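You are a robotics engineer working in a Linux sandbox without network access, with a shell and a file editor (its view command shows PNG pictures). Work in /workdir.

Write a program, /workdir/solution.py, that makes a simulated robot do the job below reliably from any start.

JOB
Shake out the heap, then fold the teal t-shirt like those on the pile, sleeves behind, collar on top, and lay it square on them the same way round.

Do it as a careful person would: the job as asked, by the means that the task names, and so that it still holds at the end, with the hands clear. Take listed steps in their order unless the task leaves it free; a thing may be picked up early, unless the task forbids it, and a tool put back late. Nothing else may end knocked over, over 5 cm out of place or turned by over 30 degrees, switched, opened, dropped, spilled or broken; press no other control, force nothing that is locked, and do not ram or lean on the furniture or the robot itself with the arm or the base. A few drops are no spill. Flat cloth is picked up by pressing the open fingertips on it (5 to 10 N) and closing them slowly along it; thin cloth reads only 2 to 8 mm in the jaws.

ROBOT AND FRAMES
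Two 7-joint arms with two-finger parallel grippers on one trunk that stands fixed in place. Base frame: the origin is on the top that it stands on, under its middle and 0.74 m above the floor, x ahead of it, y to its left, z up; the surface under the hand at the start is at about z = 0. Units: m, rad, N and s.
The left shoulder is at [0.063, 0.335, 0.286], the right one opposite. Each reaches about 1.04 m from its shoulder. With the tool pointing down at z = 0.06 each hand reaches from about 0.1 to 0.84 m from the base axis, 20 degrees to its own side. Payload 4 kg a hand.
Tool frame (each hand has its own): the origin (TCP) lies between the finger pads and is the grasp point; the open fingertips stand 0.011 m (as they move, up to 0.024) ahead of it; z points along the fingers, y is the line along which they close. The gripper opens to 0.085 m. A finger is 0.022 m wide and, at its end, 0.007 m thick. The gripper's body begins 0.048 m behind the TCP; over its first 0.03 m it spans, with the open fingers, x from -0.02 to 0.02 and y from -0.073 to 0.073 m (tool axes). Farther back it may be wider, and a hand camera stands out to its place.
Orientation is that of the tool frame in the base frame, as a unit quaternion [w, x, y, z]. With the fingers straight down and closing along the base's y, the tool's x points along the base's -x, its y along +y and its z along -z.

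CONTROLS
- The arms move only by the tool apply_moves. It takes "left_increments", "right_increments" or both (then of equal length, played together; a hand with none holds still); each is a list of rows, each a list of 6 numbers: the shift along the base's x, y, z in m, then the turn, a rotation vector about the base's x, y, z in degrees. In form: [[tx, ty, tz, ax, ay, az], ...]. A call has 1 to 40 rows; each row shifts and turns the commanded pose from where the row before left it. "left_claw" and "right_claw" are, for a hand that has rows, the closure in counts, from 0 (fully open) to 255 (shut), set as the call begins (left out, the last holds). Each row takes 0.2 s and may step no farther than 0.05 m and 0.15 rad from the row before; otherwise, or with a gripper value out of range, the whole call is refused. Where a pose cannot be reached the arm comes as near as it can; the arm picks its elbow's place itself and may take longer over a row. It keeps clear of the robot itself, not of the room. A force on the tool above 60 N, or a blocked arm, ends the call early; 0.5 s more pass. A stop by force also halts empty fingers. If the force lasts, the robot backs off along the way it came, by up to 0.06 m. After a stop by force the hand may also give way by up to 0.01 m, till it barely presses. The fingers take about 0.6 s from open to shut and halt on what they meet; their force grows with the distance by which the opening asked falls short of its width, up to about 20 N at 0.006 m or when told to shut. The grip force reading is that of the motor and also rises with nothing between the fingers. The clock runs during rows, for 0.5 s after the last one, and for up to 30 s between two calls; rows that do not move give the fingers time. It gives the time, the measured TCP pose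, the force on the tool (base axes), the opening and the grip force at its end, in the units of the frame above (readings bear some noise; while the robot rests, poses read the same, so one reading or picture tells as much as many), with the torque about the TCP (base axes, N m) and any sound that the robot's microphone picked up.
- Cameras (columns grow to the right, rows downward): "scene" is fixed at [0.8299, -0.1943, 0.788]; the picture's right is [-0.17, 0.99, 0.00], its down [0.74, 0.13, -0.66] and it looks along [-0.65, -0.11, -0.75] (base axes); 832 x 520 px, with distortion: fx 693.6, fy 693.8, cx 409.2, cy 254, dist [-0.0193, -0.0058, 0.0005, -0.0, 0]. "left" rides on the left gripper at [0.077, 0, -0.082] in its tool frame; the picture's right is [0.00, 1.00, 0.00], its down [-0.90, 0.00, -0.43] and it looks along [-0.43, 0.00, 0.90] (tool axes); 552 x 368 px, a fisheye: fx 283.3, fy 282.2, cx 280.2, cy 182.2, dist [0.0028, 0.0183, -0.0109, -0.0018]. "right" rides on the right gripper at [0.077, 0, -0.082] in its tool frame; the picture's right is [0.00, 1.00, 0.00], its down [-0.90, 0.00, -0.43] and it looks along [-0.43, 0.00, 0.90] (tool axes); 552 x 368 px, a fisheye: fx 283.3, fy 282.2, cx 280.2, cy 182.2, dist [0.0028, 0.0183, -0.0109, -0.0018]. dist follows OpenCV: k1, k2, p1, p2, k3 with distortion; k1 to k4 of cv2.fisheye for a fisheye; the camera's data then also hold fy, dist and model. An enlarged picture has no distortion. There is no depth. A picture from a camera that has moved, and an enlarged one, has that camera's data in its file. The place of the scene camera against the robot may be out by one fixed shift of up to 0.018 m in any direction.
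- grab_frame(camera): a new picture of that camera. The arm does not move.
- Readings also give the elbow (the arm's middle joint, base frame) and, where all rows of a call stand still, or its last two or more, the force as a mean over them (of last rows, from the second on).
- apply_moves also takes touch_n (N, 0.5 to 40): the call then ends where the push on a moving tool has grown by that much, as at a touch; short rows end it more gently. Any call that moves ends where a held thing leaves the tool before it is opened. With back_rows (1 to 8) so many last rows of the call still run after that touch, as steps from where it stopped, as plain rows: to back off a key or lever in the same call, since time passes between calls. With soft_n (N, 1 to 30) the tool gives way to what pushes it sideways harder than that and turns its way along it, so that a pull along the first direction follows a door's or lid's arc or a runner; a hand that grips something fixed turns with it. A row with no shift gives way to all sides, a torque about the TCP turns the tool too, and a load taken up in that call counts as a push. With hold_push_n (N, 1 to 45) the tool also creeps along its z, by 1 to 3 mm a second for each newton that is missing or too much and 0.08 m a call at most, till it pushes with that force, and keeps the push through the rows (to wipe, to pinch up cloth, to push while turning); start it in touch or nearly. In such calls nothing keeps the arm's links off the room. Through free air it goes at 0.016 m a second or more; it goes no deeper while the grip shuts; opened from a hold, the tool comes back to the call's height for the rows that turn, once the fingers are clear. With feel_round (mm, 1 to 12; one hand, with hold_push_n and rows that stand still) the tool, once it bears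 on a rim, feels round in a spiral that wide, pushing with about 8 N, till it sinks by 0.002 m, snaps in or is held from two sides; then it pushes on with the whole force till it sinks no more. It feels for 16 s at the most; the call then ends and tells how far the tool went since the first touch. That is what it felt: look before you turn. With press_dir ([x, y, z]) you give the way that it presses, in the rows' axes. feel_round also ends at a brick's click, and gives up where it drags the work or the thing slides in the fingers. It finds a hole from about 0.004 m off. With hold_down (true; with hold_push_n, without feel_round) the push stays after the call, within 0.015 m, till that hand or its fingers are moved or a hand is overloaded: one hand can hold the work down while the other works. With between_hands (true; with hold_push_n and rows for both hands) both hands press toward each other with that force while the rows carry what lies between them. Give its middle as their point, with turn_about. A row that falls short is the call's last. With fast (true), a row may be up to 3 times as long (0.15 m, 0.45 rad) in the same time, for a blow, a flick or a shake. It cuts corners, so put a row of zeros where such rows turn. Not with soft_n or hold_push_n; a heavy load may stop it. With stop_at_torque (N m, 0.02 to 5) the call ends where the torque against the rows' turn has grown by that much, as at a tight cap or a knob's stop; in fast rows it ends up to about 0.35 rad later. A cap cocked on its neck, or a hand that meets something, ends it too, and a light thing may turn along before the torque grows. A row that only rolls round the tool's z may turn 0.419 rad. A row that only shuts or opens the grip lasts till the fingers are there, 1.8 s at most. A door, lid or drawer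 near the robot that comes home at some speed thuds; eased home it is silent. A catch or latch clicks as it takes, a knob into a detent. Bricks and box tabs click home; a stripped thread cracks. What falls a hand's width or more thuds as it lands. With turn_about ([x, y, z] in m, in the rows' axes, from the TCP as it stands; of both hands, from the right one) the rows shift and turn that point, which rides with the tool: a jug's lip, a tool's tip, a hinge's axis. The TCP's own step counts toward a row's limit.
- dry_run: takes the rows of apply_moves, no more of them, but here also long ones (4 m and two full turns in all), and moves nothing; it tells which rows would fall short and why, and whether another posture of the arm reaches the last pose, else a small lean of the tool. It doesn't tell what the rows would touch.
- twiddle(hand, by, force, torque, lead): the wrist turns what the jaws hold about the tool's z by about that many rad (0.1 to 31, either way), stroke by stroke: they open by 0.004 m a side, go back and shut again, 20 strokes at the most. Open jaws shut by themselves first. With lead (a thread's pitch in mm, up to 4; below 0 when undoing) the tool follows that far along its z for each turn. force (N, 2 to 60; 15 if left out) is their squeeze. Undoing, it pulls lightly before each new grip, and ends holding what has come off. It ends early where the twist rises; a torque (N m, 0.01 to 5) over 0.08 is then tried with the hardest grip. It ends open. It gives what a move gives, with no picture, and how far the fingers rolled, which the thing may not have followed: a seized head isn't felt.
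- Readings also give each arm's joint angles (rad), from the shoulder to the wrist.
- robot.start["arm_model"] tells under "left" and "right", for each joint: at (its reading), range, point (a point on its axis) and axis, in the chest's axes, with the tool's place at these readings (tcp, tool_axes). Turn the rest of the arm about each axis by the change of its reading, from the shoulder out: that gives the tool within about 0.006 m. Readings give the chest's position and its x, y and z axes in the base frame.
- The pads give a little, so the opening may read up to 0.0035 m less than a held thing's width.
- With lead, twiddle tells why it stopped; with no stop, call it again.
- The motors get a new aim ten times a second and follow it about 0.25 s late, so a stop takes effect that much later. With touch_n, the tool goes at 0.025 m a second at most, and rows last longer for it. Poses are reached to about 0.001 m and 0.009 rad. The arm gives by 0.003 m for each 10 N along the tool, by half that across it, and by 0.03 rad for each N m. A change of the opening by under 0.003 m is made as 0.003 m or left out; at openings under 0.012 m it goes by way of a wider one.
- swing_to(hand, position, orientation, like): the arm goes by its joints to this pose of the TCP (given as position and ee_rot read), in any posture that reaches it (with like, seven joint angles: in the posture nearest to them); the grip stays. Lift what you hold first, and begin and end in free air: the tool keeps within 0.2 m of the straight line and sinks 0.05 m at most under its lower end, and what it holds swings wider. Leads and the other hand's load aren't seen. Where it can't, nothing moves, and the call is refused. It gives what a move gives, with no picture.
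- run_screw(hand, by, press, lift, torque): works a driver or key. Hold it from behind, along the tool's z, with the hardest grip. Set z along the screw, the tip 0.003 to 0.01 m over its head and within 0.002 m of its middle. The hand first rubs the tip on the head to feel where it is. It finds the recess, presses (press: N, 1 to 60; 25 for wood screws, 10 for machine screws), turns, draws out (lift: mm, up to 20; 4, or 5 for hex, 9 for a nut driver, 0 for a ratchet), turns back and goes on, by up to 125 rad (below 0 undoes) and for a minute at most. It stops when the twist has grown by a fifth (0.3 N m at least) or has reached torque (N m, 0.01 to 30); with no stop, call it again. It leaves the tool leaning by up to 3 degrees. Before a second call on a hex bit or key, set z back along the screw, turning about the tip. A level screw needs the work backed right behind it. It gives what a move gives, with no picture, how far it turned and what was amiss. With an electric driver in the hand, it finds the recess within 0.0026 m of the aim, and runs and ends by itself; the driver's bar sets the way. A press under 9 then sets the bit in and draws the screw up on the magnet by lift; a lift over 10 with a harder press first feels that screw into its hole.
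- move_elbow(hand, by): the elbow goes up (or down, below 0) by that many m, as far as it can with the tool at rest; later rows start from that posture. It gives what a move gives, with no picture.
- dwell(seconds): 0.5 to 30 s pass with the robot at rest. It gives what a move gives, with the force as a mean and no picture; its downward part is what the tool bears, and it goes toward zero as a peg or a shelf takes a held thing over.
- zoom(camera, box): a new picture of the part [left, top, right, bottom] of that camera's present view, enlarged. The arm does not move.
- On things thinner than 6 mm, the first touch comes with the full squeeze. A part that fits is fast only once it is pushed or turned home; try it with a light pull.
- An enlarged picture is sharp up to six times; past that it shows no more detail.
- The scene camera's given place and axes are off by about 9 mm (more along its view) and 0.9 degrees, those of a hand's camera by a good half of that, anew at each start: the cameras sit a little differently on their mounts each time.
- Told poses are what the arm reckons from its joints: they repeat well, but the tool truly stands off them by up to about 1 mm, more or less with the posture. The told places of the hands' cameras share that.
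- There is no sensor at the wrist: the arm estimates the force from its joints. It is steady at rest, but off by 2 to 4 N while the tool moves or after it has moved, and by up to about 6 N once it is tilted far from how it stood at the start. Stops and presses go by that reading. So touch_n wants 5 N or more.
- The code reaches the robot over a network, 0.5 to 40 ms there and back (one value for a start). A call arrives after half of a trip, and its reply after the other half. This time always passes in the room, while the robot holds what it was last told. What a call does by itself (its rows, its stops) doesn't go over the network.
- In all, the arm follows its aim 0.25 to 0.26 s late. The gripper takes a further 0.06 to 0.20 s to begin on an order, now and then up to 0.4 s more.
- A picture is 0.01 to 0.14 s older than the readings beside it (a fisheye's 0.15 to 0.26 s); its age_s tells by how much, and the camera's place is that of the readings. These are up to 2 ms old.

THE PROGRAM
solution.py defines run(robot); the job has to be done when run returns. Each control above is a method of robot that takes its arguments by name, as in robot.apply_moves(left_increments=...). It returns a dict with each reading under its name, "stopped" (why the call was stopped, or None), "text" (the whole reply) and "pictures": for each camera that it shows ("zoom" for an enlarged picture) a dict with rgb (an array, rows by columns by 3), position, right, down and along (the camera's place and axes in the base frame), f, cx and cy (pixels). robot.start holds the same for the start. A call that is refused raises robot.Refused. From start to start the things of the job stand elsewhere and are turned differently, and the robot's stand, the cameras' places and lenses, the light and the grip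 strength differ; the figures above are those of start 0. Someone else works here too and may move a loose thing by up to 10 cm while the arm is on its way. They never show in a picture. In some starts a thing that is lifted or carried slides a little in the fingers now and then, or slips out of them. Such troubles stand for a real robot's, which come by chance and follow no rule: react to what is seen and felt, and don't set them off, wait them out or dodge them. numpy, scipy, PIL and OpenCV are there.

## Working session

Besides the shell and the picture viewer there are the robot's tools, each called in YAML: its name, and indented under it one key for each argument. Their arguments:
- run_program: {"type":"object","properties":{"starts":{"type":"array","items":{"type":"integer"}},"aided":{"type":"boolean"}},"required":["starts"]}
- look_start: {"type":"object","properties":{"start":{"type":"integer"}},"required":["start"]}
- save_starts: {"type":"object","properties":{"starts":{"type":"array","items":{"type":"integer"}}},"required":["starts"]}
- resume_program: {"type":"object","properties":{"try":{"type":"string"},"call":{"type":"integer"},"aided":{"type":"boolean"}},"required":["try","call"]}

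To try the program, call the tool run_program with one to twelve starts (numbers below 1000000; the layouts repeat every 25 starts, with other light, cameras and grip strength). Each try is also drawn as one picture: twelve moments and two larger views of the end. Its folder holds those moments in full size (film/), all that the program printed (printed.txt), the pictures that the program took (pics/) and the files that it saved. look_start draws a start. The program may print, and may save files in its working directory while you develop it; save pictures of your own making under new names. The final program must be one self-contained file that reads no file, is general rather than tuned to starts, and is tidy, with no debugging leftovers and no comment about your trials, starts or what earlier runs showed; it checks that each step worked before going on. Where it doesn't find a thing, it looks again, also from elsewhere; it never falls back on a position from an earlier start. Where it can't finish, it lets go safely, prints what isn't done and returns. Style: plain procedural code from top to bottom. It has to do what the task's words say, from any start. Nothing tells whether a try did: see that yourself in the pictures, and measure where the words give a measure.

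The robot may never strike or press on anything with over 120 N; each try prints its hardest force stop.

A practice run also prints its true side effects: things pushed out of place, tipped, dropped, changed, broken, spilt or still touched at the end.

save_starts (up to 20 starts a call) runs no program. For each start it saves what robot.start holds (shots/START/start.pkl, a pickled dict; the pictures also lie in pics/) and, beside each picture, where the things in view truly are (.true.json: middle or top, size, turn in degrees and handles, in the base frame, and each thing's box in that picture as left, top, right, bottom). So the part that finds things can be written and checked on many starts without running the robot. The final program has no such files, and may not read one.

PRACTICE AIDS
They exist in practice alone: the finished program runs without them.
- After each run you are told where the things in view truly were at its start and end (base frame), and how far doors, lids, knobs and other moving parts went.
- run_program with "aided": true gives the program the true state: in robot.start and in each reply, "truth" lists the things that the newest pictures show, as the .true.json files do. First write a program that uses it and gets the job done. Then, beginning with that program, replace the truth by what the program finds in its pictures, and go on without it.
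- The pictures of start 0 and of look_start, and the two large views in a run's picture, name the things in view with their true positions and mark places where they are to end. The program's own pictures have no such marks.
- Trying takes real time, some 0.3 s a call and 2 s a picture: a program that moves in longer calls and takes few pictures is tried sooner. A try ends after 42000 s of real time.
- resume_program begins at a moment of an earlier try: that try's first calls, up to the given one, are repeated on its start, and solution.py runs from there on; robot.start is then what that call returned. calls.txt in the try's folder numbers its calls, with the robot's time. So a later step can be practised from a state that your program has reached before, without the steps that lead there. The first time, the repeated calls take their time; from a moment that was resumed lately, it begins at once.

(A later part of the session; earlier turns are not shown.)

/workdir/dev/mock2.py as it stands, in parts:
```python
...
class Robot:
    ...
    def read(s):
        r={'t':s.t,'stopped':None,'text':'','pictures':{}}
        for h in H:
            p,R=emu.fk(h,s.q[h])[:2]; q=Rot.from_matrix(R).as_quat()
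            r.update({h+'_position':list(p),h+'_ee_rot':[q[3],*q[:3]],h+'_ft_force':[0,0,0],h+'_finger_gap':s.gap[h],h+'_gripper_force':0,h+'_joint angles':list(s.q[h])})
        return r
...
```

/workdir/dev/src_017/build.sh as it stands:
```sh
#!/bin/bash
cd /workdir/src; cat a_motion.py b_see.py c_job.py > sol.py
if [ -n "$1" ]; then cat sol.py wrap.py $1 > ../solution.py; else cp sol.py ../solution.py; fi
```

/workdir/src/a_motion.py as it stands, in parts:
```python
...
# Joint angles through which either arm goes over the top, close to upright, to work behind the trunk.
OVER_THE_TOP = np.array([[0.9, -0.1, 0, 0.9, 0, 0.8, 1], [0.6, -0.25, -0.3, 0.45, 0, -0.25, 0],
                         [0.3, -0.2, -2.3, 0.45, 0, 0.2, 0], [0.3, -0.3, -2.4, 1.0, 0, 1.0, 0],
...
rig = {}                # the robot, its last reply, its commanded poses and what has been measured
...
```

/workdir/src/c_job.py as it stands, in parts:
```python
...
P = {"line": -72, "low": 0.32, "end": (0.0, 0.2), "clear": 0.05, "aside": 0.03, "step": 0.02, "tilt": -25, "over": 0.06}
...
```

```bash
    along, across = axes(yaw) @ (outline(beside[0]) - mark.mean(0)).T
    on_fold, on_side = along > along.max() - 0.02, (abs(along - along.max() + 0.06) < 0.03) & (across < -0.17)
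    if abs(yaw) > 20 or not on_side.any():
        return None
    depth, middle = np.median(along[on_fold]), np.median(across[on_side]) + SHIRT_WIDTH / 2
    return {"fold": mark.mean(0) + np.array([depth, middle]) @ axes(yaw), "yaw": yaw, "length": depth + PRINT_DEPTH,
            "skew": 0}
'''
open('b_see.py','w').write(s)
s=open('a_motion.py').read()
rep('''PRINT_DEPTH =''','''SHIRT_WIDTH = 0.48
PRINT_DEPTH =''')
open('a_motion.py','w').write(s)
E
cat > c_job.py <<'E'


# ---------------------------------------------------------------- looking about

def look_down(y, height=0.46, x=0.355):
    """A picture from the right hand, high over the table, with the left arm out of the way."""
    move({"left": [parked("left") if y > -0.25 else at(0.38, 0.1, 0.3, -45)],
          "right": [at(x, y, height, 0, lean=130 * (0.45 - x), firm=3)]}, 0.5, dict.fromkeys(HANDS, OPEN))
    return take_picture("right")


def look_beside(x, y):
    """The same from over a place beside the pile, or from as near to it as the hand can get."""
    x, y = np.clip((x, y), *rig["over"])
    return look_down(y, x=x)


def measure_pile(height):
    """Measure the pile from straight above, looking along the table until it shows."""
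    last = [rig["pile"]["middle"][1]] if "pile" in rig else []
    for y in last + rig["scan"]:
        pile = find_pile(look_down(y, 0.42), height)
        if pile and abs(pile["middle"][1] - y) > 0.05:
            pile = find_pile(look_down(min(pile["middle"][1], max(rig["scan"])), 0.42), height)
        if pile:
            rig["pile"] = pile
            return
    raise RuntimeError("no pile of folded shirts is in sight")


def face_the_work():
    """Bring both arms to the side of the trunk where the work lies, and set the work frame."""
    if not rig["behind"]:
        swing_to_point("left", parked("left"))
        swing_to_point("right", at(0.4, -0.2, 0.4, 0))
        return
    set_work_frame(180)
    for hand in HANDS:
        now = np.array(rig["reply"][hand + "_joint angles"])
        for joints in OVER_THE_TOP[np.abs(OVER_THE_TOP - now)[:, :4].sum(1).argmin():]:
            swing_to_joints(hand, np.r_[joints[:6], joints[6] * np.sign(now[6])])
    measure_pile(0.04)
    pile = rig["pile"]
    set_work_frame(180 + pile["yaw"], PILE_PLACE - axes(pile["yaw"]) @ pile["middle"])
    pile["middle"] = PILE_PLACE


def survey():
    """Find the pile and its height, true up the right camera, and find the table's edge."""
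    face_the_work()
    for _ in range(3):
        measure_pile(0.04)
        pictures = [take_picture("right")]
        for yaw, lean, back, z in ((-30, 0, -0.03, 0.16), (60, 45, 0.16, 0.2), (150, 15, 0.0, 0.38)):
            move({"right": [at(*(rig["pile"]["print"].mean(0) - back * axes(yaw)[0]), z, yaw, lean, 3)]})
            pictures.append(take_picture("right"))
        pictures.append(look_beside(0.355, -0.32))
        height = true_up_camera(pictures, 0.04)
        pile = height and find_pile(pictures[0], height)
        if pile:
            rig["pile"] = pile
            rig["edge"] = find_table_edge(pictures[-1])
            return
    raise RuntimeError("the views of the pile don't agree")


def see_shirt(picture):
    """Plan view and patch of the shirt beside the pile; the patch is None where there is none."""
    pile = find_pile(picture, rig["pile"]["top"])
    if pile and pile["width"] < rig["pile"]["width"] + 0.05:
        shift = (pile["print"] - rig["pile"]["print"]).mean(0)
        if 0.015 < np.linalg.norm(shift) < 0.15:
            rig["pile"].update(middle=rig["pile"]["middle"] + shift, near=rig["pile"]["near"] + shift[1],
                               print=pile["print"])
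    view = plan_view(picture, 0.004)
    patches = teal_patches(view, beside_pile())
    return view, patches[0] if patches else None


def look_at_heap():
    """A picture from right over the heap, where its height doesn't shift its outline."""
    picture = look_beside(0.355, -0.32)
    patch = see_shirt(picture)[1]
    if patch is not None:
        over = np.clip(0.85 * PLAN[patch > 0].mean(0) + 0.15 * where("right")[:2], *rig["over"])
        if np.linalg.norm(over - where("right")[:2]) > 0.043:
            return look_beside(*over)
    return picture


# ---------------------------------------------------------------- shaking out

def pick_up(x, y, yaw, height=0.0):
    """Take the shirt with the lead hand, or with the other where that doesn't reach."""
    beyond = y < -0.27 if rig["behind"] else y < -0.36
    hand = OTHER[rig["lead"]] if beyond else rig["lead"]
    yaw = near_angle(yaw, outward(hand, (x, y)), 180)
    from_mast = np.subtract((x, y), to_work([-0.1, 0, 0])[:2])
    if np.linalg.norm(from_mast) < 0.17:
        yaw = bearing(from_mast)
    move({hand: [at(x, y, 0.25, yaw)], OTHER[hand]: [parked(OTHER[hand])]}, 0.5)
    pinch({hand: (x, y, yaw)}, 0.075, height + 0.002)


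def lay_down(hand):
    """Lay the shirt that a hand holds along the table with the held end last; gives where that lies."""
    start, end = ((0.5, -0.28), (0.44, -0.1)) if rig["behind"] else ((0.45, -0.6), (0.4, -0.17))
    if hand == rig["lead"]:
        start = rig["shake"]
    x, y, z, yaw = where(hand)[:4]
    move({hand: [at(x, y, max(z, 0.3), yaw), at(*start, 0.8, outward(hand, start), 50),
                 at(*start, 0.4, outward(hand, start)), at(*end, 0.02, outward(hand, end))],
          OTHER[hand]: [parked(OTHER[hand])]}, 0.3)
    let_go([hand])
    return end


def shake():
    """Lift the shirt clear of the table with the lead hand, and shake it till it hangs out."""
    hand, top = rig["lead"], rig["shake"]
    x, y, z, yaw = where(hand)[:4]
    halfway = max((x + top[0]) / 2, top[0] - 0.1), max((y + top[1]) / 2, top[1] - 0.03)
    move({hand: [at(x, max(y, halfway[1] - 0.05), max(z, 0.2), yaw), at(*halfway, max(z, 0.55), outward(hand, halfway)),
                 at(*top, 0.88, outward(hand, top), 70)], OTHER[hand]: [parked(OTHER[hand])]}, 0.35)
    jerk = np.array([0, 0, 0.1, 0, 0, 0])
    play({hand: [-jerk, 0 * jerk, jerk, 0 * jerk] * 3}, fast=True)


def take_lowest_corner():
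    """Trail the hanging shirt on the table and pinch its end with the other hand; gives the free span."""
    hand, other, landing = rig["lead"], OTHER[rig["lead"]], np.array(rig["landing"])
    near = rig["pile"]["near"]
    hold, lean = ((0.3, near - 0.07), 20) if rig["behind"] else ((0.38, min(near - 0.03, -0.06)), 40)
    way = unit(landing - hold)
    watching = at(0.62, -0.3, 0.28, -30, lean=-20) if rig["behind"] else at(0.38, hold[1] - 0.47, 0.28, -90, lean=-20)
    move({hand: [at(*landing, 0.8, outward(hand, landing), 75)]}, 0.3)
    for z in (0.6, 0.45, 0.3):
        yaw = outward(hand, hold)
        move({hand: [at(*(landing + hold) / 2, z + 0.02, yaw, 40), at(*hold, z, yaw, lean)],
              other: [parked(other), watching]}, 0.24, {other: OPEN})
        patches = teal_patches(plan_view(take_picture(other), 0.008), beside_pile())
        if not patches:
            continue
        rim = outline(patches[0])
        tip = rim[np.argmax(rim @ way)]
        trail = (tip - hold) @ way
        if trail > 0.11:
            x, y, yaw = grip_on_tip(patches[0], tip)
            yaw = bearing(way) + np.clip(near_angle(yaw - bearing(way), 0, 180), 0 if rig["behind"] else -40, 40)
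            pinch({other: (x, y, yaw)}, 0.065, 0.001)
            return min(z + trail - 0.08, 0.72)
    raise RuntimeError("no end of the shirt trails on the table")


def spread_ahead(span):
    """Ways that lower the stretched shirt beyond the table's edge and draw it in flat."""
    edge = rig["edge"]
    left = min(rig["pile"]["near"] - 0.04, -0.1, span / 2 - 0.42)
    right = max(left - span, -0.82)
    path = [(edge - 0.07, 0.55), (edge + 0.11, 0.5), (edge + 0.11, 0.23), (edge - 0.07, 0.08)]
    ways = {}
    for hand, y, end in (("left", left, (0.14, left)), ("right", right, (0.05 + max(right + 0.72, 0), max(right, -0.735)))):
        now = where(hand)
        first = at(0.43, (now[1] + y) / 2, max(now[2], 0.3), -80)
        ways[hand] = [first] + [at(x, y, z, -85) for x, z in path] + [at(end[0] + 0.03, y, 0.06, -85), at(*end, 0.02, -85)]
    return ways


P = {"line": -72, "low": 0.32, "end": (0.0, 0.2), "clear": 0.05, "aside": 0.03, "step": 0.02, "tilt": -25, "over": 0.06}


def spread_behind(span):
    """Ways that lay the stretched shirt down from above, with its shoulders between the mast and the pile."""
    along, back = axes(P["line"])
    end = np.array([rig["shoulder"]["right"][0] + 0.115, rig["pile"]["near"] - P["clear"]])
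    path = [(0.56, 0.55), (0.66, P["low"] + 0.04), (0.45, P["low"]), (0.25, 0.15), (0.15, 0.08), (0, 0.02)]
    right = [at(*(end + far * back), z, 112) for far, z in path]
    left = [at(*(end + far * back + span * along), z, 30) for far, z in path[:3]]
    foot = rig["shoulder"]["left"][:2]
    left += [at(*(foot + off), z, 50) for off, z in (((0.13, 0.16), 0.15), ((0.07, 0.19), 0.08), (P["end"], 0.02))]
    return {"right": [at(0.42, 0, 0.6, 60)] + right, "left": [at(0.6, -0.3, 0.3, 20)] + left}


def shake_out():
    """Shake the shirt that the lead hand holds, and spread it on the table by two opposite corners."""
    shake()
    span = take_lowest_corner()
    ways = spread_behind(span) if rig["behind"] else spread_ahead(span)
    move({hand: way[:3] for hand, way in ways.items()}, 0.3)
    move({hand: way[3:] for hand, way in ways.items()}, 0.245)
    let_go(HANDS, 0.05)


# ---------------------------------------------------------------- folding

def fold_in_half(shoulders, length):
    """Hang the shirt by its shoulders, lay its lower half down going out and the rest on it coming back.
    Where the table has no room for it, it is laid partly across the pile."""
    pile = rig["pile"]
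    span = np.clip(np.linalg.norm(np.subtract(shoulders["left"], shoulders["right"])[:2]), 0.38, 0.42)
    side = {hand: SIDE[hand] * SIDE[rig["lead"]] for hand in HANDS}
    if rig["behind"]:
        middle, fold = pile["near"] + P["over"], pile["middle"][0] + pile["length"] / 2
        floor, flip = {"left": P["step"], "right": pile["top"] - 0.005}, {"left": -1, "right": 1}
    else:
        middle, fold = np.clip(pile["near"] - 0.33, -0.47, -0.39), rig["edge"] - 0.028
        floor, flip = dict.fromkeys(HANDS, 0), dict.fromkeys(HANDS, 1)
    upper = length - 0.059
    lower = SHIRT_LENGTH - length
    y = {hand: middle + side[hand] * span / 2 for hand in HANDS}

    def hanging(*path):
        return {hand: [at(x, y[hand] + aside, floor[hand] + z, -90 * flip[hand], flip[hand] * side[hand] * SLOPE, 3,
                          P["tilt"] * flip[hand]) for x, aside, z in path] for hand in HANDS}

    def lying(*path):
        return {hand: [at(x, y[hand], floor[hand] + z, -90 * flip[hand] - side[hand] * SLOPE, firm=firm)
                       for x, z, firm in path] for hand in HANDS}

    spots = {hand: (*spot[:2], spot[2] + 90 - 90 * flip[hand]) for hand, spot in shoulders.items()}
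    pinch(spots, 0.04)
    ways = hanging((0.4 if rig["behind"] else 0.3, 0.03, 0.6), (fold - lower - 0.04, P["aside"], 0.62))
    move({hand: [at(spot[0], spot[1] + 0.08 * rig["behind"], 0.2, spot[2])] + ways[hand] for hand, spot in spots.items()}, 0.3)
    set_jaws(dict.fromkeys(HANDS, 0))
    move(hanging((fold - lower + 0.12, 0.02, 0.53), (fold + 0.03, 0, upper + 0.03)), 0.2)
    move(lying((fold - upper + 0.06, 0.06, 3), (fold - upper - 0.006, 0.016 if rig["behind"] else 0.006, 30)), 0.2)
    let_go(HANDS, 0.035)


def fold_onto_pile(half):
    """Lift the shirt along the side fold that is next to the left arm, so that this side hangs behind it, and
    lay it on the pile: the other sleeve and side first, then the front over them."""
    pile, sign = rig["pile"], SIDE[rig["lead"]]
    side = (pile["width"] + EASE) / 2
    ridge = SIDE_GAP / 2
    front = 2 * side - ridge
    hem = SHIRT_LENGTH - half["length"]
    from_fold = {"left": -0.025, "right": 0.022 - min(hem, half["length"] - 0.035)}
    spots = {hand: (*(half["fold"] + np.array([from_fold[hand], sign * side]) @ axes(half["yaw"])), half["yaw"])
             for hand in HANDS}
    pinch(spots, SIDE_GAP, 0.002)
    fold = (pile["length"] + half["length"]) / 4 - EASE / 2
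    twist = {"left": 0, "right": 20 * sign}     # keeps the overhanging collar from curling back

    def both(*path):
        return {hand: [at(*(pile["middle"] + np.array([fold + from_fold[hand], sign * across]) @ axes(pile["yaw"])),
                          pile["top"] + z, pile["yaw"] + twist[hand] * (z > 0.1), firm=firm)
                       for across, z, firm in path] for hand in HANDS}

    ways = both((0.185 - side, front + 0.23, 1))
    move({hand: [at(x, y - sign * 0.05, 0.2, yaw + twist[hand]), at(x, y, 0.52, yaw + twist[hand])] + ways[hand]
          for hand, (x, y, yaw) in spots.items()}, 0.24)
    set_jaws(dict.fromkeys(HANDS, 0))
    move(both((0.08 - side, front + 0.12, 1), (-0.052 - side, front + 0.046, 1)), 0.18)
    move(both((-0.042 - side, front + 0.02, 1), (side - ridge - 0.052, 0.06, 3), (side - ridge + 0.003, 0.014, 30)), 0.18)
    set_jaws(dict.fromkeys(HANDS, 0.03))
    move(both((side + 0.01, 0.03, 3)), 0.1)
    let_go(HANDS, 0.03)


def lies_square():
    """Whether the pile, with the shirt on it, has kept its outline and shows the print in its place."""
    pile = rig["pile"]
    now = find_pile(look_down(pile["middle"][1], 0.42), pile["top"] + 0.01)
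    if now is None:
        return False
    shift = np.abs(axes(pile["yaw"]) @ (now["middle"] - pile["middle"]))
    overhang = shift + np.array([now["length"] - pile["length"], now["width"] - pile["width"]]) / 2
    return overhang.max() < 0.02 and np.abs(now["print"] - pile["print"]).max() < 0.025


def take_off_pile(tries):
    """Pinch the shirt where it lies on the pile, at another place each time."""
    pile = rig["pile"]
    place = np.array([(-0.145, 0.08), (0, 0), (0.09, 0.07), (0, -0.08)][tries % 4])
    pick_up(*(pile["middle"] + place @ axes(pile["yaw"])), pile["yaw"], pile["top"])


# ---------------------------------------------------------------- the job

def next_step(job):
    """See how things stand and do the step that follows from it; gives True when the job is done."""
    lead, other = rig["lead"], OTHER[rig["lead"]]
    if holds(lead):
        if holds(other):
            let_go([other])
        job["state"] = "heap"
        shake_out()
        job["state"] = "spread"
        return False
    if holds(other):
        job["state"] = "heap"
        pick_up(*lay_down(other), -90)
        return False

    picture = look_at_heap() if job["state"] == "heap" else look_beside(0.43, -0.39)
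    view, patch = see_shirt(picture)
    if patch is None:
        job["searches"] += 1
        take_off_pile(job["searches"] - 1)
        return False

    length = rig["pile"]["length"] + EASE
    if job["state"] == "halved" and job["failures"] < 2:
        half = find_overhang(picture) if rig["behind"] else find_half_fold(view, patch)
        if half and abs(half["length"] - length) < 0.02 and abs(half["skew"]) < 0.1:
            if not rig["behind"]:
                measure_pile(rig["pile"]["top"])
            fold_onto_pile(half)
            job["state"] = "heap"
            return lies_square()
    if job["state"] == "spread" and job["failures"] < 2:
        shoulders = find_shoulders(view, patch)
        if shoulders:
            fold_in_half(shoulders, length)
            job["state"] = "halved"
            return False

    # The tip that hung lowest in a spread shirt is a corner, and sooner or later the sleeve that brings it back up.
    toward = {"heap": (-0.03, 0.015), "spread": (0.5, 0), "halved": (0, 0.3)}[job["state"]]
    tip = find_tip(patch, toward)
    if tip is None:
        raise RuntimeError("no part of the shirt lies within reach")
    pick_up(*grip_on_tip(patch, tip, 0.042 + 0.03 * job["failures"]))
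    return False


def stand_clear():
    """Put down on the table whatever is still held, and take both hands up and away."""
    troubles = RuntimeError, rig["robot"].Refused
    for hand in HANDS:
        with suppress(*troubles):
            if holds(hand):
                let_go([OTHER[hand]])
                lay_down(hand)
    with suppress(*troubles):
        let_go(HANDS, OPEN)
    with suppress(*troubles):
        move({hand: [parked(hand)] for hand in HANDS})


def run(robot):
    arm = robot.start["arm_model"]["left"]
    chain = np.vstack([np.array(arm["point"])[1::2], arm["tcp"]])
    behind = work_is_behind(robot.start["pictures"]["scene"])
    rig.clear()
    rig.update(BEHIND if behind else AHEAD, behind=behind, robot=robot, reply=robot.start, aim={}, shoulder={},
               mount=dict.fromkeys(HANDS, np.zeros(6)), links=np.linalg.norm(np.diff(chain, axis=0), axis=1))
    set_work_frame(0)
    job = {"state": "heap", "searches": 0, "failures": 0}
    done = False
    for _ in range(STEPS):
        try:
            if "edge" not in rig:
                survey()
            done, job["failures"] = next_step(job), 0
        except (RuntimeError, robot.Refused) as trouble:
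            print("A step failed:", trouble)
            job["failures"] += 1
        if done or job["failures"] > 5:
            break
    if "edge" in rig:
        stand_clear()
    print("The shirt lies folded on the pile." if done else "Not done: the shirt does not lie neatly folded on the pile.")
E
./build.sh x1.py; python3 ../dev/names.py sol.py
cat > ../dev/mock2.py <<'E'
"""kinematic mock with the true room: wall, mast, joint limits"""
import inspect, sys, os, pickle, importlib.util, numpy as np, cv2, traceback
from scipy.spatial.transform import Rotation as Rot
sys.path.insert(0,'/workdir/dev')
import emu
from ikfit import step
from mock import load
np.set_printoptions(precision=2,suppress=True,linewidth=220,legacy='1.25')
H=emu.HANDS
MAST=np.vstack([np.linspace([-.022,0,.13,.02],[-.155,0,.68,.025],20),np.linspace([.03,0,.13,.022],[-.12,0,.13,.022],6),[[0,0,.04,.045],[-.15,0,.76,.035],[-.115,.04,.83,.065],[-.115,-.04,.83,.065]]])
class Robot:
    class Refused(Exception): pass
    def __init__(s,start=0,quiet=False):
        s.start=pickle.load(open(f'/workdir/shots/{start}/start.pkl','rb')); emu.set_arms(s.start); s.turned=start%25 in(2,3,6,18)
        s.q={h:np.array(s.start[h+'_joint angles'],float) for h in H}; s.cmd={h:emu.fk(h,s.q[h])[:2] for h in H}; s.t=0; s.gap={h:0.085 for h in H}; s.n=0; s.quiet=quiet; s.bad=[]
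    def T(s,p): return p[...,:3]@emu.RZ(135)+[0.2,-0.4,0] if s.turned else p[...,:3]
    def read(s):
        r={'t':s.t,'stopped':None,'text':'','pictures':{}}
        for h in H:
            p,R=emu.fk(h,s.q[h])[:2]; q=Rot.from_matrix(R).as_quat()
            r.update({h+'_position':list(p),h+'_ee_rot':[q[3],*q[:3]],h+'_ft_force':[0,0,0],h+'_finger_gap':s.gap[h],h+'_gripper_force':0,h+'_joint angles':list(s.q[h])})
        return r
    def begin(s): s.m=dict(gap=9,wall=9,ml=9,mr=9,ll=9,lr=9); s.j={}
    def check(s):
        b={h:emu.balls(h,s.q[h]) for h in H}; m=s.m
        m['gap']=min(m['gap'],emu.gapof(*b.values()))
        for h in H:
            m['wall']=min(m['wall'],(s.T(b[h])[:,0]-b[h][:,3]).min()+0.26); m['m'+h[0]]=min(m['m'+h[0]],emu.gapof(b[h],MAST))
            lo,hi=emu.S['arm'][h]['range'].T; room=np.minimum(hi-s.q[h],s.q[h]-lo)
            if room.min()<m['l'+h[0]]: m['l'+h[0]]=room.min(); s.j[h]=room.argmin()+1
    def end(s,what):
        s.n+=1; m=s.m; who=[x.function for x in inspect.stack(0) if x.function not in ('end','apply_moves','play','follow','move','swing_to','swing','swing_to_point','swing_to_joints')][0]
        bad=m['gap']<0.015 or m['wall']<0.03 or min(m['ml'],m['mr'])<0.012 or min(m['ll'],m['lr'])<-0.02 or 'BAD' in what
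        line=f"{s.n:3d} t={s.t:5.1f} {who[:12]:12s} {what} gap {m['gap']:.2f} wall {m['wall']:.2f} mast {m['ml']:.3f} {m['mr']:.3f} lim j{s.j['left']} {m['ll']:.2f} j{s.j['right']} {m['lr']:.2f} "+' '.join(f"{s.T(s.cmd[h][0])} {np.degrees(np.arccos(-s.cmd[h][1][2,2].clip(-1,1))):.0f} {np.round(s.q[h],1)}" for h in H).replace('  ',' ').replace('[ ','[')+(' <<<<' if bad else '')
        if bad: s.bad.append(line)
        if not s.quiet and (bad or what not in('r 1',)): print(line)
        return s.read()
    def apply_moves(s,**k):
        n=max(len(k.get(h+'_increments',[])) for h in H); assert 1<=n<=40; f=3 if k.get('fast') else 1; s.begin()
        for h in H:
            if h+'_claw' in k: assert h+'_increments' in k; s.gap[h]=max(0.004,0.085*(1-k[h+'_claw']/255))
        for i in range(n):
            for h in H:
                if h+'_increments' not in k: continue
                r=np.array(k[h+'_increments'][i],float); assert np.linalg.norm(r[:3])<=0.05*f+1e-6 and np.radians(np.linalg.norm(r[3:]))<=0.15*f+1e-6,r
                p,R=s.cmd[h]; s.cmd[h]=(p+r[:3],cv2.Rodrigues(np.radians(r[3:]))[0]@R)
                s.q[h]=step(h,step(h,s.q[h],p+r[:3]/2,cv2.Rodrigues(np.radians(r[3:])/2)[0]@R,it=3),*s.cmd[h],it=3)
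            s.check()
        s.t+=0.2*n+0.5; return s.end(f'r{n:2d}')
    def swing_to(s,hand,position,orientation,like):
        o=orientation; a=s.cmd[hand][0]; s.cmd[hand]=(np.array(position),Rot.from_quat([*o[1:],o[0]]).as_matrix()); b=s.cmd[hand][0]
        q0=s.q[hand]; q1=step(hand,np.array(like),*s.cmd[hand],it=20); s.begin(); dev=0; sink=0
        for f in np.linspace(0,1,15):
            s.q[hand]=q0+f*(q1-q0); s.check(); p=emu.fk(hand,s.q[hand])[0]
            dev=max(dev,np.linalg.norm(np.linspace(a,b,50)-p,axis=1).min()); sink=max(sink,min(a[2],b[2])-p[2])
        s.t+=0.8+abs(q0-q1).max()/0.35
        return s.end(f'swing d{dev:.2f} off{abs(q1-like).max():.2f}'+(' BAD' if dev>0.19 or sink>0.045 else ''))
    def dwell(s,seconds): s.t+=seconds; return s.read()
def scenario(m,start,py,yaw,quiet=False,px=0.365):
    r=Robot(start,quiet); st=m.STEPS; m.STEPS=0; m.print=lambda *a:None; m.run(r); m.STEPS=st
    def W(p):
        p=np.r_[p[:2],0.]; return m.to_work((p-[0.2,-0.4,0])@emu.RZ(-135) if r.turned else p)[:2]
    r.W=W
    def fp(*a):
        mid=W([px,py]); y=m.bearing(W(np.array([px,py])+m.axes(yaw)[0])-mid)
        return dict(middle=mid,yaw=y,length=.347,width=.27,top=.038,near=mid[1]-.138,slant=90,print=mid+np.array([[.02,-.04],[.02,.04]])@m.axes(y))
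    m.find_pile=fp; m.true_up_camera=lambda *a:0.038; m.find_table_edge=lambda p:0.575; m.take_picture=lambda h:h; m.plan_view=lambda p,z:p
    return r
def blob(m,c,rad=0.04): return (np.linalg.norm(m.PLAN-c,axis=-1)<rad).astype(np.uint8)
if __name__=='__main__':
    m=load('/workdir/src/sol.py'); start,py,yaw=int(sys.argv[1]),float(sys.argv[2]),float(sys.argv[3]); r=scenario(m,start,py,yaw,len(sys.argv)>4)
    try:
        m.survey(); m.pick_up(*r.W([0.25,-0.234]),130)
        m.teal_patches=lambda *a:[blob(m,m.where('right')[:2]+[0.11,-0.03] if r.turned else m.where('left')[:2]+[0.04,-0.11])]
        m.shake_out(); m.look_beside(0.43,-0.39)
        m.fold_in_half({'right':(0.13,-0.08,5),'left':(0.5,-0.22,-50)} if r.turned else {'left':(0.23,-0.145,-20),'right':(0.5,-0.44,-76)},0.357); m.look_beside(0.43,-0.39)
        m.fold_onto_pile(dict(fold=np.array([0.52,0.06 if r.turned else -0.4]),yaw=0,length=.357)); m.lies_square(); m.stand_clear()
    except RuntimeError as e: print('FAIL',e,[f'{f.name}:{f.lineno}' for f in traceback.extract_tb(e.__traceback__)][1:-2])
    if r.quiet: print(start,py,yaw,'t',round(r.t)); print(*r.bad,sep='\n')
E
cd ../dev; time python3 mock2.py 2 0.12 1
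```

```text
unused: []
  1 t=  5.0 face_the_wor swing d0.21 off0.01 BAD gap 0.11 wall 0.09 mast 0.203 0.242 lim j7 0.58 j6 0.77 [-0.1 -0.62 0.91] 88 [0.9 -0.1 0.  0.9 -0.  0.8 -1. ] [-0.02 -0.71 0.25] 0 [0.9 0.5 0.  1.4 -0.  1.3 2.3] <<<<
  2 t=  8.8 face_the_wor swing d0.11 off0.01 gap 0.21 wall 0.12 mast 0.202 0.242 lim j4 0.41 j6 0.77 [0.44 -0.61 1.31] 175 [0.6 -0.2 -0.3 0.4 0. -0.2 -0. ] [-0.02 -0.71 0.25] 0 [0.9 0.5 0.  1.4 -0.  1.3 2.3]
  3 t= 15.9 face_the_wor swing d0.11 off0.18 gap 0.28 wall 0.12 mast 0.145 0.242 lim j4 0.40 j6 0.77 [0.63 -0.28 1.17] 134 [0.1 -0.2 -2.5 0.4 -0.1 0.2 0.1] [-0.02 -0.71 0.25] 0 [0.9 0.5 0.  1.4 -0.  1.3 2.3]
  4 t= 19.0 face_the_wor swing d0.09 off0.07 gap 0.28 wall 0.12 mast 0.160 0.242 lim j4 0.40 j6 0.77 [0.68 -0.11 0.61] 53 [0.2 -0.3 -2.4 1. -0.1 1.  0.1] [-0.02 -0.71 0.25] 0 [0.9 0.5 0.  1.4 -0.  1.3 2.3]
  5 t= 21.1 face_the_wor swing d0.03 off0.05 gap 0.28 wall 0.12 mast 0.185 0.242 lim j6 0.58 j6 0.77 [0.66 -0.3  0.32] 0 [0.2 -0.5 -2.4 1.3 -0.3 1.5 0. ] [-0.02 -0.71 0.25] 0 [0.9 0.5 0.  1.4 -0.  1.3 2.3]
  6 t= 25.5 face_the_wor swing d0.11 off0.01 gap 0.28 wall 0.12 mast 0.242 0.203 lim j6 0.58 j6 0.77 [0.66 -0.3  0.32] 0 [0.2 -0.5 -2.4 1.3 -0.3 1.5 0. ] [-0.02 -0.7  0.91] 88 [0.9 -0.1 0.  0.9 -0.  0.8 1. ]
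  7 t= 29.3 face_the_wor swing d0.11 off0.01 gap 0.52 wall 0.12 mast 0.242 0.202 lim j6 0.58 j4 0.41 [0.66 -0.3  0.32] 0 [0.2 -0.5 -2.4 1.3 -0.3 1.5 0. ] [-0.01 -0.16 1.31] 175 [0.6 -0.2 -0.3 0.4 0. -0.2 -0. ]
  8 t= 36.3 face_the_wor swing d0.11 off0.18 gap 0.55 wall 0.12 mast 0.242 0.145 lim j6 0.58 j4 0.40 [0.66 -0.3  0.32] 0 [0.2 -0.5 -2.4 1.3 -0.3 1.5 0. ] [0.32 0.03 1.17] 134 [0.1 -0.2 -2.5 0.4 -0.1 0.2 0.1]
  9 t= 39.4 face_the_wor swing d0.09 off0.07 gap 0.31 wall 0.12 mast 0.242 0.160 lim j6 0.58 j4 0.40 [0.66 -0.3  0.32] 0 [0.2 -0.5 -2.4 1.3 -0.3 1.5 0. ] [0.49 0.08 0.61] 53 [0.2 -0.3 -2.4 1. -0.1 1.  0.1]
 10 t= 41.5 face_the_wor swing d0.03 off0.05 gap 0.31 wall 0.12 mast 0.242 0.185 lim j6 0.58 j6 0.58 [0.66 -0.3  0.32] 0 [0.2 -0.5 -2.4 1.3 -0.3 1.5 0. ] [0.3 0.06 0.32] 0 [0.2 -0.5 -2.4 1.3 -0.3 1.5 0. ]
 11 t= 42.4 look_down    r 2 gap 0.43 wall 0.12 mast 0.242 0.164 lim j6 0.63 j6 0.46 [0.68 -0.43 0.32] 0 [0.6 -0.2 -2.4 1.6 -0.2 1.4 -0.3] [0.27 0.02 0.44] 10 [0.3 -0.2 -2.4 1.3 -0.2 1.6 0.4]
 12 t= 43.5 look_down    r 3 gap 0.48 wall 0.12 mast 0.242 0.194 lim j6 0.66 j6 0.33 [0.68 -0.43 0.32] 0 [0.6 -0.2 -2.4 1.6 -0.2 1.4 -0.3] [0.35 0.12 0.44] 12 [0.3 -0.5 -2.3 0.8 -0.3 1.7 -0.4]
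 13 t= 44.6 survey       r 3 gap 0.44 wall 0.12 mast 0.242 0.242 lim j6 0.66 j6 0.47 [0.68 -0.43 0.32] 0 [0.6 -0.2 -2.4 1.6 -0.2 1.4 -0.3] [0.41 0.11 0.18] 2 [0.1 -0.8 -2.3 1.2 -0.6 1.3 -0.7]
 14 t= 46.5 survey       r 7 gap 0.42 wall 0.12 mast 0.242 0.075 lim j6 0.66 j3 0.20 [0.68 -0.43 0.32] 0 [0.6 -0.2 -2.4 1.6 -0.2 1.4 -0.3] [0.3 -0.03 0.22] 35 [-0.5 -0.2 -2.8 2.2 -1.  0.7 1.9]
 15 t= 50.3 untwist      swing d0.02 off0.06 gap 0.40 wall 0.12 mast 0.242 0.066 lim j6 0.66 j3 0.21 [0.68 -0.43 0.32] 0 [0.6 -0.2 -2.4 1.6 -0.2 1.4 -0.3] [0.3 -0.03 0.22] 35 [0.2 -0.4 -1.8 2.2 -1.2 1.1 2.1]
 16 t= 52.2 survey       r 7 gap 0.35 wall 0.12 mast 0.242 0.072 lim j6 0.66 j6 0.06 [0.68 -0.43 0.32] 0 [0.6 -0.2 -2.4 1.6 -0.2 1.4 -0.3] [0.39 0.11 0.4 ] 15 [-0.1 -0.7 -2.2 0.6 -0.9 2.  2.4]
 17 t= 54.5 look_down    r 9 gap 0.36 wall 0.12 mast 0.242 0.085 lim j6 0.66 j6 0.10 [0.68 -0.43 0.32] 0 [0.6 -0.2 -2.4 1.6 -0.2 1.4 -0.3] [0.34 -0.1  0.48] 14 [0.4 -0.5 -1.3 1.2 -0.7 1.8 0.4]
 18 t= 56.4 pick_up      r 7 gap 0.34 wall 0.12 mast 0.242 0.032 lim j6 0.66 j6 0.28 [0.68 -0.43 0.32] 0 [0.6 -0.2 -2.4 1.6 -0.2 1.4 -0.3] [0.25 -0.23 0.27] 5 [0.3 -0.2 -1.8 1.9 -0.2 1.1 2.1]
 19 t= 57.3 pinch        r 2 gap 0.37 wall 0.12 mast 0.242 0.031 lim j6 0.66 j4 0.40 [0.68 -0.43 0.32] 0 [0.6 -0.2 -2.4 1.6 -0.2 1.4 -0.3] [0.25 -0.23 0.16] 3 [-0. -0.4 -2.  2.1 -0.5 0.8 2.5]
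 20 t= 58.4 pinch        r 3 gap 0.36 wall 0.12 mast 0.242 0.026 lim j6 0.66 j7 0.28 [0.68 -0.43 0.32] 0 [0.6 -0.2 -2.4 1.6 -0.2 1.4 -0.3] [0.25 -0.23 0.04] 3 [-0.3 -0.7 -2.4 2.2 -0.9 0.5 2.8]
 21 t= 59.5 pinch        r 3 gap 0.37 wall 0.12 mast 0.242 0.026 lim j6 0.66 j7 0.20 [0.68 -0.43 0.32] 0 [0.6 -0.2 -2.4 1.6 -0.2 1.4 -0.3] [0.25 -0.23 0.02] 3 [-0.4 -0.7 -2.4 2.3 -1.  0.5 2.9]
 28 t= 67.8 shake        r18 gap 0.35 wall 0.12 mast 0.242 0.039 lim j6 0.66 j6 0.00 [0.68 -0.43 0.32] 0 [0.6 -0.2 -2.4 1.6 -0.2 1.4 -0.3] [0.42 -0.08 0.89] 78 [0.4 -0.4 -1.1 0.4 -0.8 1.4 -0.2]
 29 t= 70.7 shake        r12 gap 0.39 wall 0.07 mast 0.242 0.119 lim j6 0.66 j4 0.40 [0.68 -0.43 0.32] 0 [0.6 -0.2 -2.4 1.6 -0.2 1.4 -0.3] [0.42 -0.08 0.89] 78 [0.4 -0.3 -1.4 0.4 -0.4 1.3 -0.3]
 30 t= 72.2 take_lowest_ r 5 gap 0.26 wall 0.12 mast 0.242 0.132 lim j6 0.66 j4 0.41 [0.68 -0.43 0.32] 0 [0.6 -0.2 -2.4 1.6 -0.2 1.4 -0.3] [0.6 -0.16 0.8 ] 80 [-0.1 -0.6 -1.6 0.4 -0.6 1.1 -0.4]
 31 t= 76.1 take_lowest_ r17 gap 0.26 wall 0.10 mast 0.242 0.090 lim j3 0.36 j6 0.29 [0.63 -0.3  0.3 ] 12 [0.2 -0.4 -2.7 1.4 0.1 1.4 1.5] [0.29 -0.09 0.62] 31 [0.9 -0.3 -1.3 0.9 -0.3 1.8 -0.2]
 32 t= 77.6 pinch        r 5 gap 0.15 wall 0.10 mast 0.105 0.100 lim j3 0.34 j6 0.29 [0.43 -0.12 0.15] 2 [-0.5 -0.7 -2.7 1.3 -0.3 1.1 2. ] [0.29 -0.09 0.62] 31 [0.9 -0.3 -1.3 0.9 -0.3 1.8 -0.2]
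 33 t= 78.7 pinch        r 3 gap 0.17 wall 0.10 mast 0.109 0.100 lim j3 0.28 j6 0.29 [0.43 -0.12 0.04] 0 [-0.6 -0.9 -2.8 1.4 -0.4 0.9 2. ] [0.29 -0.09 0.62] 31 [0.9 -0.3 -1.3 0.9 -0.3 1.8 -0.2]
 34 t= 79.8 pinch        r 3 gap 0.22 wall 0.10 mast 0.118 0.100 lim j3 0.27 j6 0.29 [0.43 -0.12 0.02] 0 [-0.6 -0.9 -2.8 1.4 -0.4 0.8 2.1] [0.29 -0.09 0.62] 31 [0.9 -0.3 -1.3 0.9 -0.3 1.8 -0.2]
 40 t= 87.4 shake_out    r18 gap 0.20 wall 0.11 mast 0.124 0.106 lim j6 0.18 j6 0.08 [0.88 -0.5  0.38] 6 [0.7 -0.4 -2.7 1.1 -0.2 1.6 -0. ] [0.65 0.13 0.38] 35 [-0.2 -0.9 -2.2 0.4 -0.9 1.3 1.8]
 41 t= 91.3 shake_out    r17 gap 0.40 wall 0.12 mast 0.082 0.225 lim j4 0.08 j4 0.09 [0.39 -0.47 0.04] 10 [-0.4 -0.6 -2.5 2.4 -0.6 0.5 1.5] [0.04 -0.07 0.04] 14 [0.7 -0.7 -2.2 2.4 -0.8 0.7 2.1]
 43 t= 93.1 let_go       r 3 gap 0.38 wall 0.10 mast 0.087 0.227 lim j4 0.08 j4 0.09 [0.39 -0.47 0.17] 2 [0.2 -0. -2.1 2.4 0.  0.8 0.8] [0.04 -0.07 0.17] 15 [0.9 -0.3 -1.8 2.3 -0.4 1.1 1.8]
 44 t= 95.0 look_down    r 7 gap 0.34 wall 0.09 mast 0.117 0.064 lim j4 0.21 j6 0.29 [0.68 -0.43 0.32] 1 [0.5 -0.2 -2.5 1.6 -0.1 1.4 -0.3] [0.34 -0.1  0.48] 13 [0.4 -0.4 -1.5 1.2 -0.6 1.8 0.3]
 45 t= 96.7 pinch        r 6 gap 0.21 wall 0.08 mast 0.166 0.080 lim j3 0.57 j4 0.19 [0.51 -0.22 0.15] 0 [-0.1 -0.7 -2.3 1.6 -0.5 1.1 -0.4] [0.13 -0.08 0.15] 2 [0.9 -0.6 -1.5 2.3 -0.7 1.  0.5]
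 46 t= 97.8 pinch        r 3 gap 0.20 wall 0.12 mast 0.157 0.187 lim j3 0.60 j4 0.09 [0.51 -0.22 0.04] 0 [-0.2 -0.8 -2.5 1.7 -0.7 0.8 -0.3] [0.13 -0.08 0.04] 3 [0.4 -0.8 -2.  2.4 -1.2 0.8 1. ]
 47 t= 98.7 pinch        r 2 gap 0.20 wall 0.12 mast 0.161 0.184 lim j3 0.58 j4 0.08 [0.51 -0.22 0.02] 0 [-0.2 -0.9 -2.5 1.7 -0.7 0.8 -0.3] [0.13 -0.08 0.02] 3 [0.4 -0.8 -2.1 2.5 -1.3 0.8 1. ]
FAIL the arms have no room for a move ['fold_in_half:855']
real	0m1.911s
user	0m3.449s
sys	0m0.052s
```

```bash
cd /workdir/src; python3 - <<'E'
s=open('c_job.py').read()
def rep(a,b,n=1):
    global s
    assert s.count(a)==n,(a,s.count(a)); s=s.replace(a,b)
rep('''    def hanging(*path):
''','''    def tilt(hand, x):
        round_mast = rig["behind"] and hand == "left"
        return np.interp(x, (0.2, 0.57), (55, -15)) if round_mast else P["tilt"]

    def hanging(*path):
''')
rep('P["tilt"] * flip[hand])','tilt(hand, x) * flip[hand])')
open('c_job.py','w').write(s)
s=open('a_motion.py').read()
rep('''[[0.9, -0.1, 0, 0.9, 0, 0.8, 1], [0.6, -0.25, -0.3, 0.45, 0, -0.25, 0],''','''[[0.8, 0, 0, 1.05, 0, 1.0, 1.2], [0.6, -0.25, -0.3, 0.45, 0, -0.2, 0],''')
open('a_motion.py','w').write(s)
E
./build.sh x1.py; cd ../dev; python3 mock2.py 2 0.12 1 | tail -n +37; for a in "3 0.066 0" "6 0.144 -3" "18 0.09 6" "2 0.144 6" "3 0.07 -3"; do python3 mock2.py $a q; done
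```

```text
 54 t=109.1 fold_in_half r13 gap 0.27 wall 0.07 mast 0.037 0.242 lim j6 0.32 j6 0.23 [0.57 -0.16 0.37] 25 [0. -0.3 -2.4 1.4 -0.4 1.1 -0. ] [0.55 0.25 0.38] 44 [0.3 -1.1 -1.3 0.4 -1.1 1.5 -2. ]
 55 t=112.2 fold_in_half r13 gap 0.21 wall 0.12 mast 0.031 0.242 lim j3 0.63 j6 0.38 [0.24 -0.16 0.06] 7 [-0.6 -0.9 -2.4 1.6 -0.6 0.8 0.4] [0.23 0.24 0.07] 0 [0.8 -1.3 -1.6 1.4 -1.3 1.6 -2.1]
 57 t=113.8 let_go       r 2 gap 0.20 wall 0.12 mast 0.037 0.242 lim j3 0.72 j6 0.32 [0.24 -0.16 0.17] 11 [-0.5 -0.8 -2.3 1.3 -0.4 1.2 0.2] [0.23 0.24 0.17] 0 [0.8 -1.2 -1.5 1.3 -1.2 1.7 -2.1]
 58 t=115.7 look_down    r 7 gap 0.20 wall 0.12 mast 0.048 0.077 lim j6 0.65 j6 0.28 [0.68 -0.43 0.32] 2 [0.6 -0.2 -2.4 1.6 -0.1 1.4 -0.3] [0.34 -0.1  0.48] 13 [0.4 -0.4 -1.7 1.1 -0.4 1.7 0.2]
 59 t=117.4 pinch        r 6 gap 0.10 wall 0.12 mast 0.144 0.089 lim j3 0.33 j6 0.41 [0.5 -0.08 0.16] 0 [-0.5 -0.9 -2.7 1.1 -0.3 1.3 1.6] [0.25 -0.08 0.16] 1 [0.4 -0.6 -1.9 2. -0.7 1.  0.4]
 60 t=118.5 pinch        r 3 gap 0.10 wall 0.12 mast 0.149 0.149 lim j3 0.30 j4 0.38 [0.5 -0.08 0.04] 0 [-0.5 -1. -2.8 1.2 -0.4 1.  1.7] [0.25 -0.08 0.04] 0 [0.2 -0.8 -2.2 2.2 -1.  0.8 0.7]
 61 t=119.6 pinch        r 3 gap 0.10 wall 0.12 mast 0.154 0.153 lim j3 0.30 j4 0.37 [0.5 -0.08 0.02] 0 [-0.5 -1. -2.8 1.2 -0.4 1.  1.7] [0.25 -0.08 0.02] 0 [0.2 -0.8 -2.2 2.2 -1.1 0.7 0.8]
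 67 t=126.8 fold_onto_pi r16 gap 0.10 wall 0.12 mast 0.067 0.088 lim j6 0.25 j6 0.03 [0.51 0.06 0.54] 43 [-0.6 -0.7 -2.7 0.4 -0.4 1.3 1.5] [0.26 0.07 0.54] 12 [0.6 -0.5 -1.6 0.8 -0.6 2. -0.6]
 69 t=130.0 fold_onto_pi r10 gap 0.11 wall 0.12 mast 0.084 0.233 lim j3 0.24 j6 0.04 [0.51 0.29 0.34] 65 [-0.6 -1.1 -2.8 0.4 -0.5 0.5 1.7] [0.26 0.31 0.36] 2 [0.4 -0.9 -1.9 0.4 -1.  2. -1. ]
 70 t=133.1 fold_onto_pi r13 gap 0.10 wall 0.12 mast 0.104 0.234 lim j3 0.25 j6 0.10 [0.51 0.01 0.08] 1 [-0.5 -1.2 -2.8 0.6 -0.4 1.4 1.5] [0.26 0.01 0.08] 0 [0.5 -0.9 -1.9 2. -1.  1.1 0.4]
 72 t=134.9 fold_onto_pi r 3 gap 0.10 wall 0.12 mast 0.141 0.198 lim j3 0.31 j4 0.54 [0.51 -0.03 0.09] 0 [-0.5 -1.1 -2.7 0.9 -0.4 1.3 1.6] [0.27 -0.03 0.09] 0 [0.4 -0.8 -1.9 2. -0.9 1.1 0.5]
 74 t=136.5 let_go       r 2 gap 0.10 wall 0.12 mast 0.139 0.205 lim j3 0.32 j4 0.58 [0.51 -0.03 0.17] 0 [-0.5 -1. -2.7 0.7 -0.3 1.5 1.5] [0.27 -0.03 0.17] 0 [0.5 -0.7 -1.8 1.9 -0.8 1.2 0.4]
 75 t=138.2 look_down    r 6 gap 0.12 wall 0.12 mast 0.159 0.223 lim j3 0.36 j6 0.17 [0.68 -0.43 0.32] 0 [0.6 -0.2 -2.4 1.6 -0.2 1.4 -0.3] [0.35 0.12 0.44] 11 [0.4 -0.7 -1.7 0.8 -0.8 1.9 -0.2]
 78 t=141.1 stand_clear  r 5 gap 0.52 wall 0.04 mast 0.242 0.241 lim j6 0.66 j6 0.08 [0.68 -0.43 0.32] 0 [0.6 -0.2 -2.4 1.6 -0.2 1.4 -0.3] [0.07 0.18 0.32] 6 [1.1 -0.6 -1.8 1.4 -0.6 1.7 0.1]
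3 0.066 0.0 t 151
 28 t= 66.9 shake        r18 gap 0.32 wall 0.12 mast 0.242 0.033 lim j6 0.66 j6 -0.03 [0.68 -0.43 0.32] 0 [0.6 -0.2 -2.4 1.6 -0.2 1.4 -0.3] [0.42 -0.13 0.89] 77 [0.3 -0.4 -1.  0.4 -0.9 1.4 -0.2] <<<<
6 0.144 -3.0 t 142
  1 t=  5.2 face_the_wor swing d0.13 off0.00 gap -0.00 wall 0.09 mast 0.220 0.241 lim j7 0.31 j6 0.60 [-0.16 -0.67 0.72] 63 [0.8 -0.  0.  1.1 -0.  1. -1.2] [-0.04 -0.69 0.32] 0 [0.9 0.4 0.  1.3 -0.  1.4 2.3] <<<<
18 0.09 6.0 t 148

2 0.144 6.0 t 146

3 0.07 -3.0 t 147
 28 t= 67.1 shake        r18 gap 0.32 wall 0.12 mast 0.242 0.034 lim j6 0.66 j6 -0.03 [0.68 -0.43 0.32] 0 [0.6 -0.2 -2.4 1.6 -0.2 1.4 -0.3] [0.41 -0.13 0.89] 76 [0.3 -0.4 -1.  0.4 -0.9 1.4 -0.2] <<<<
```

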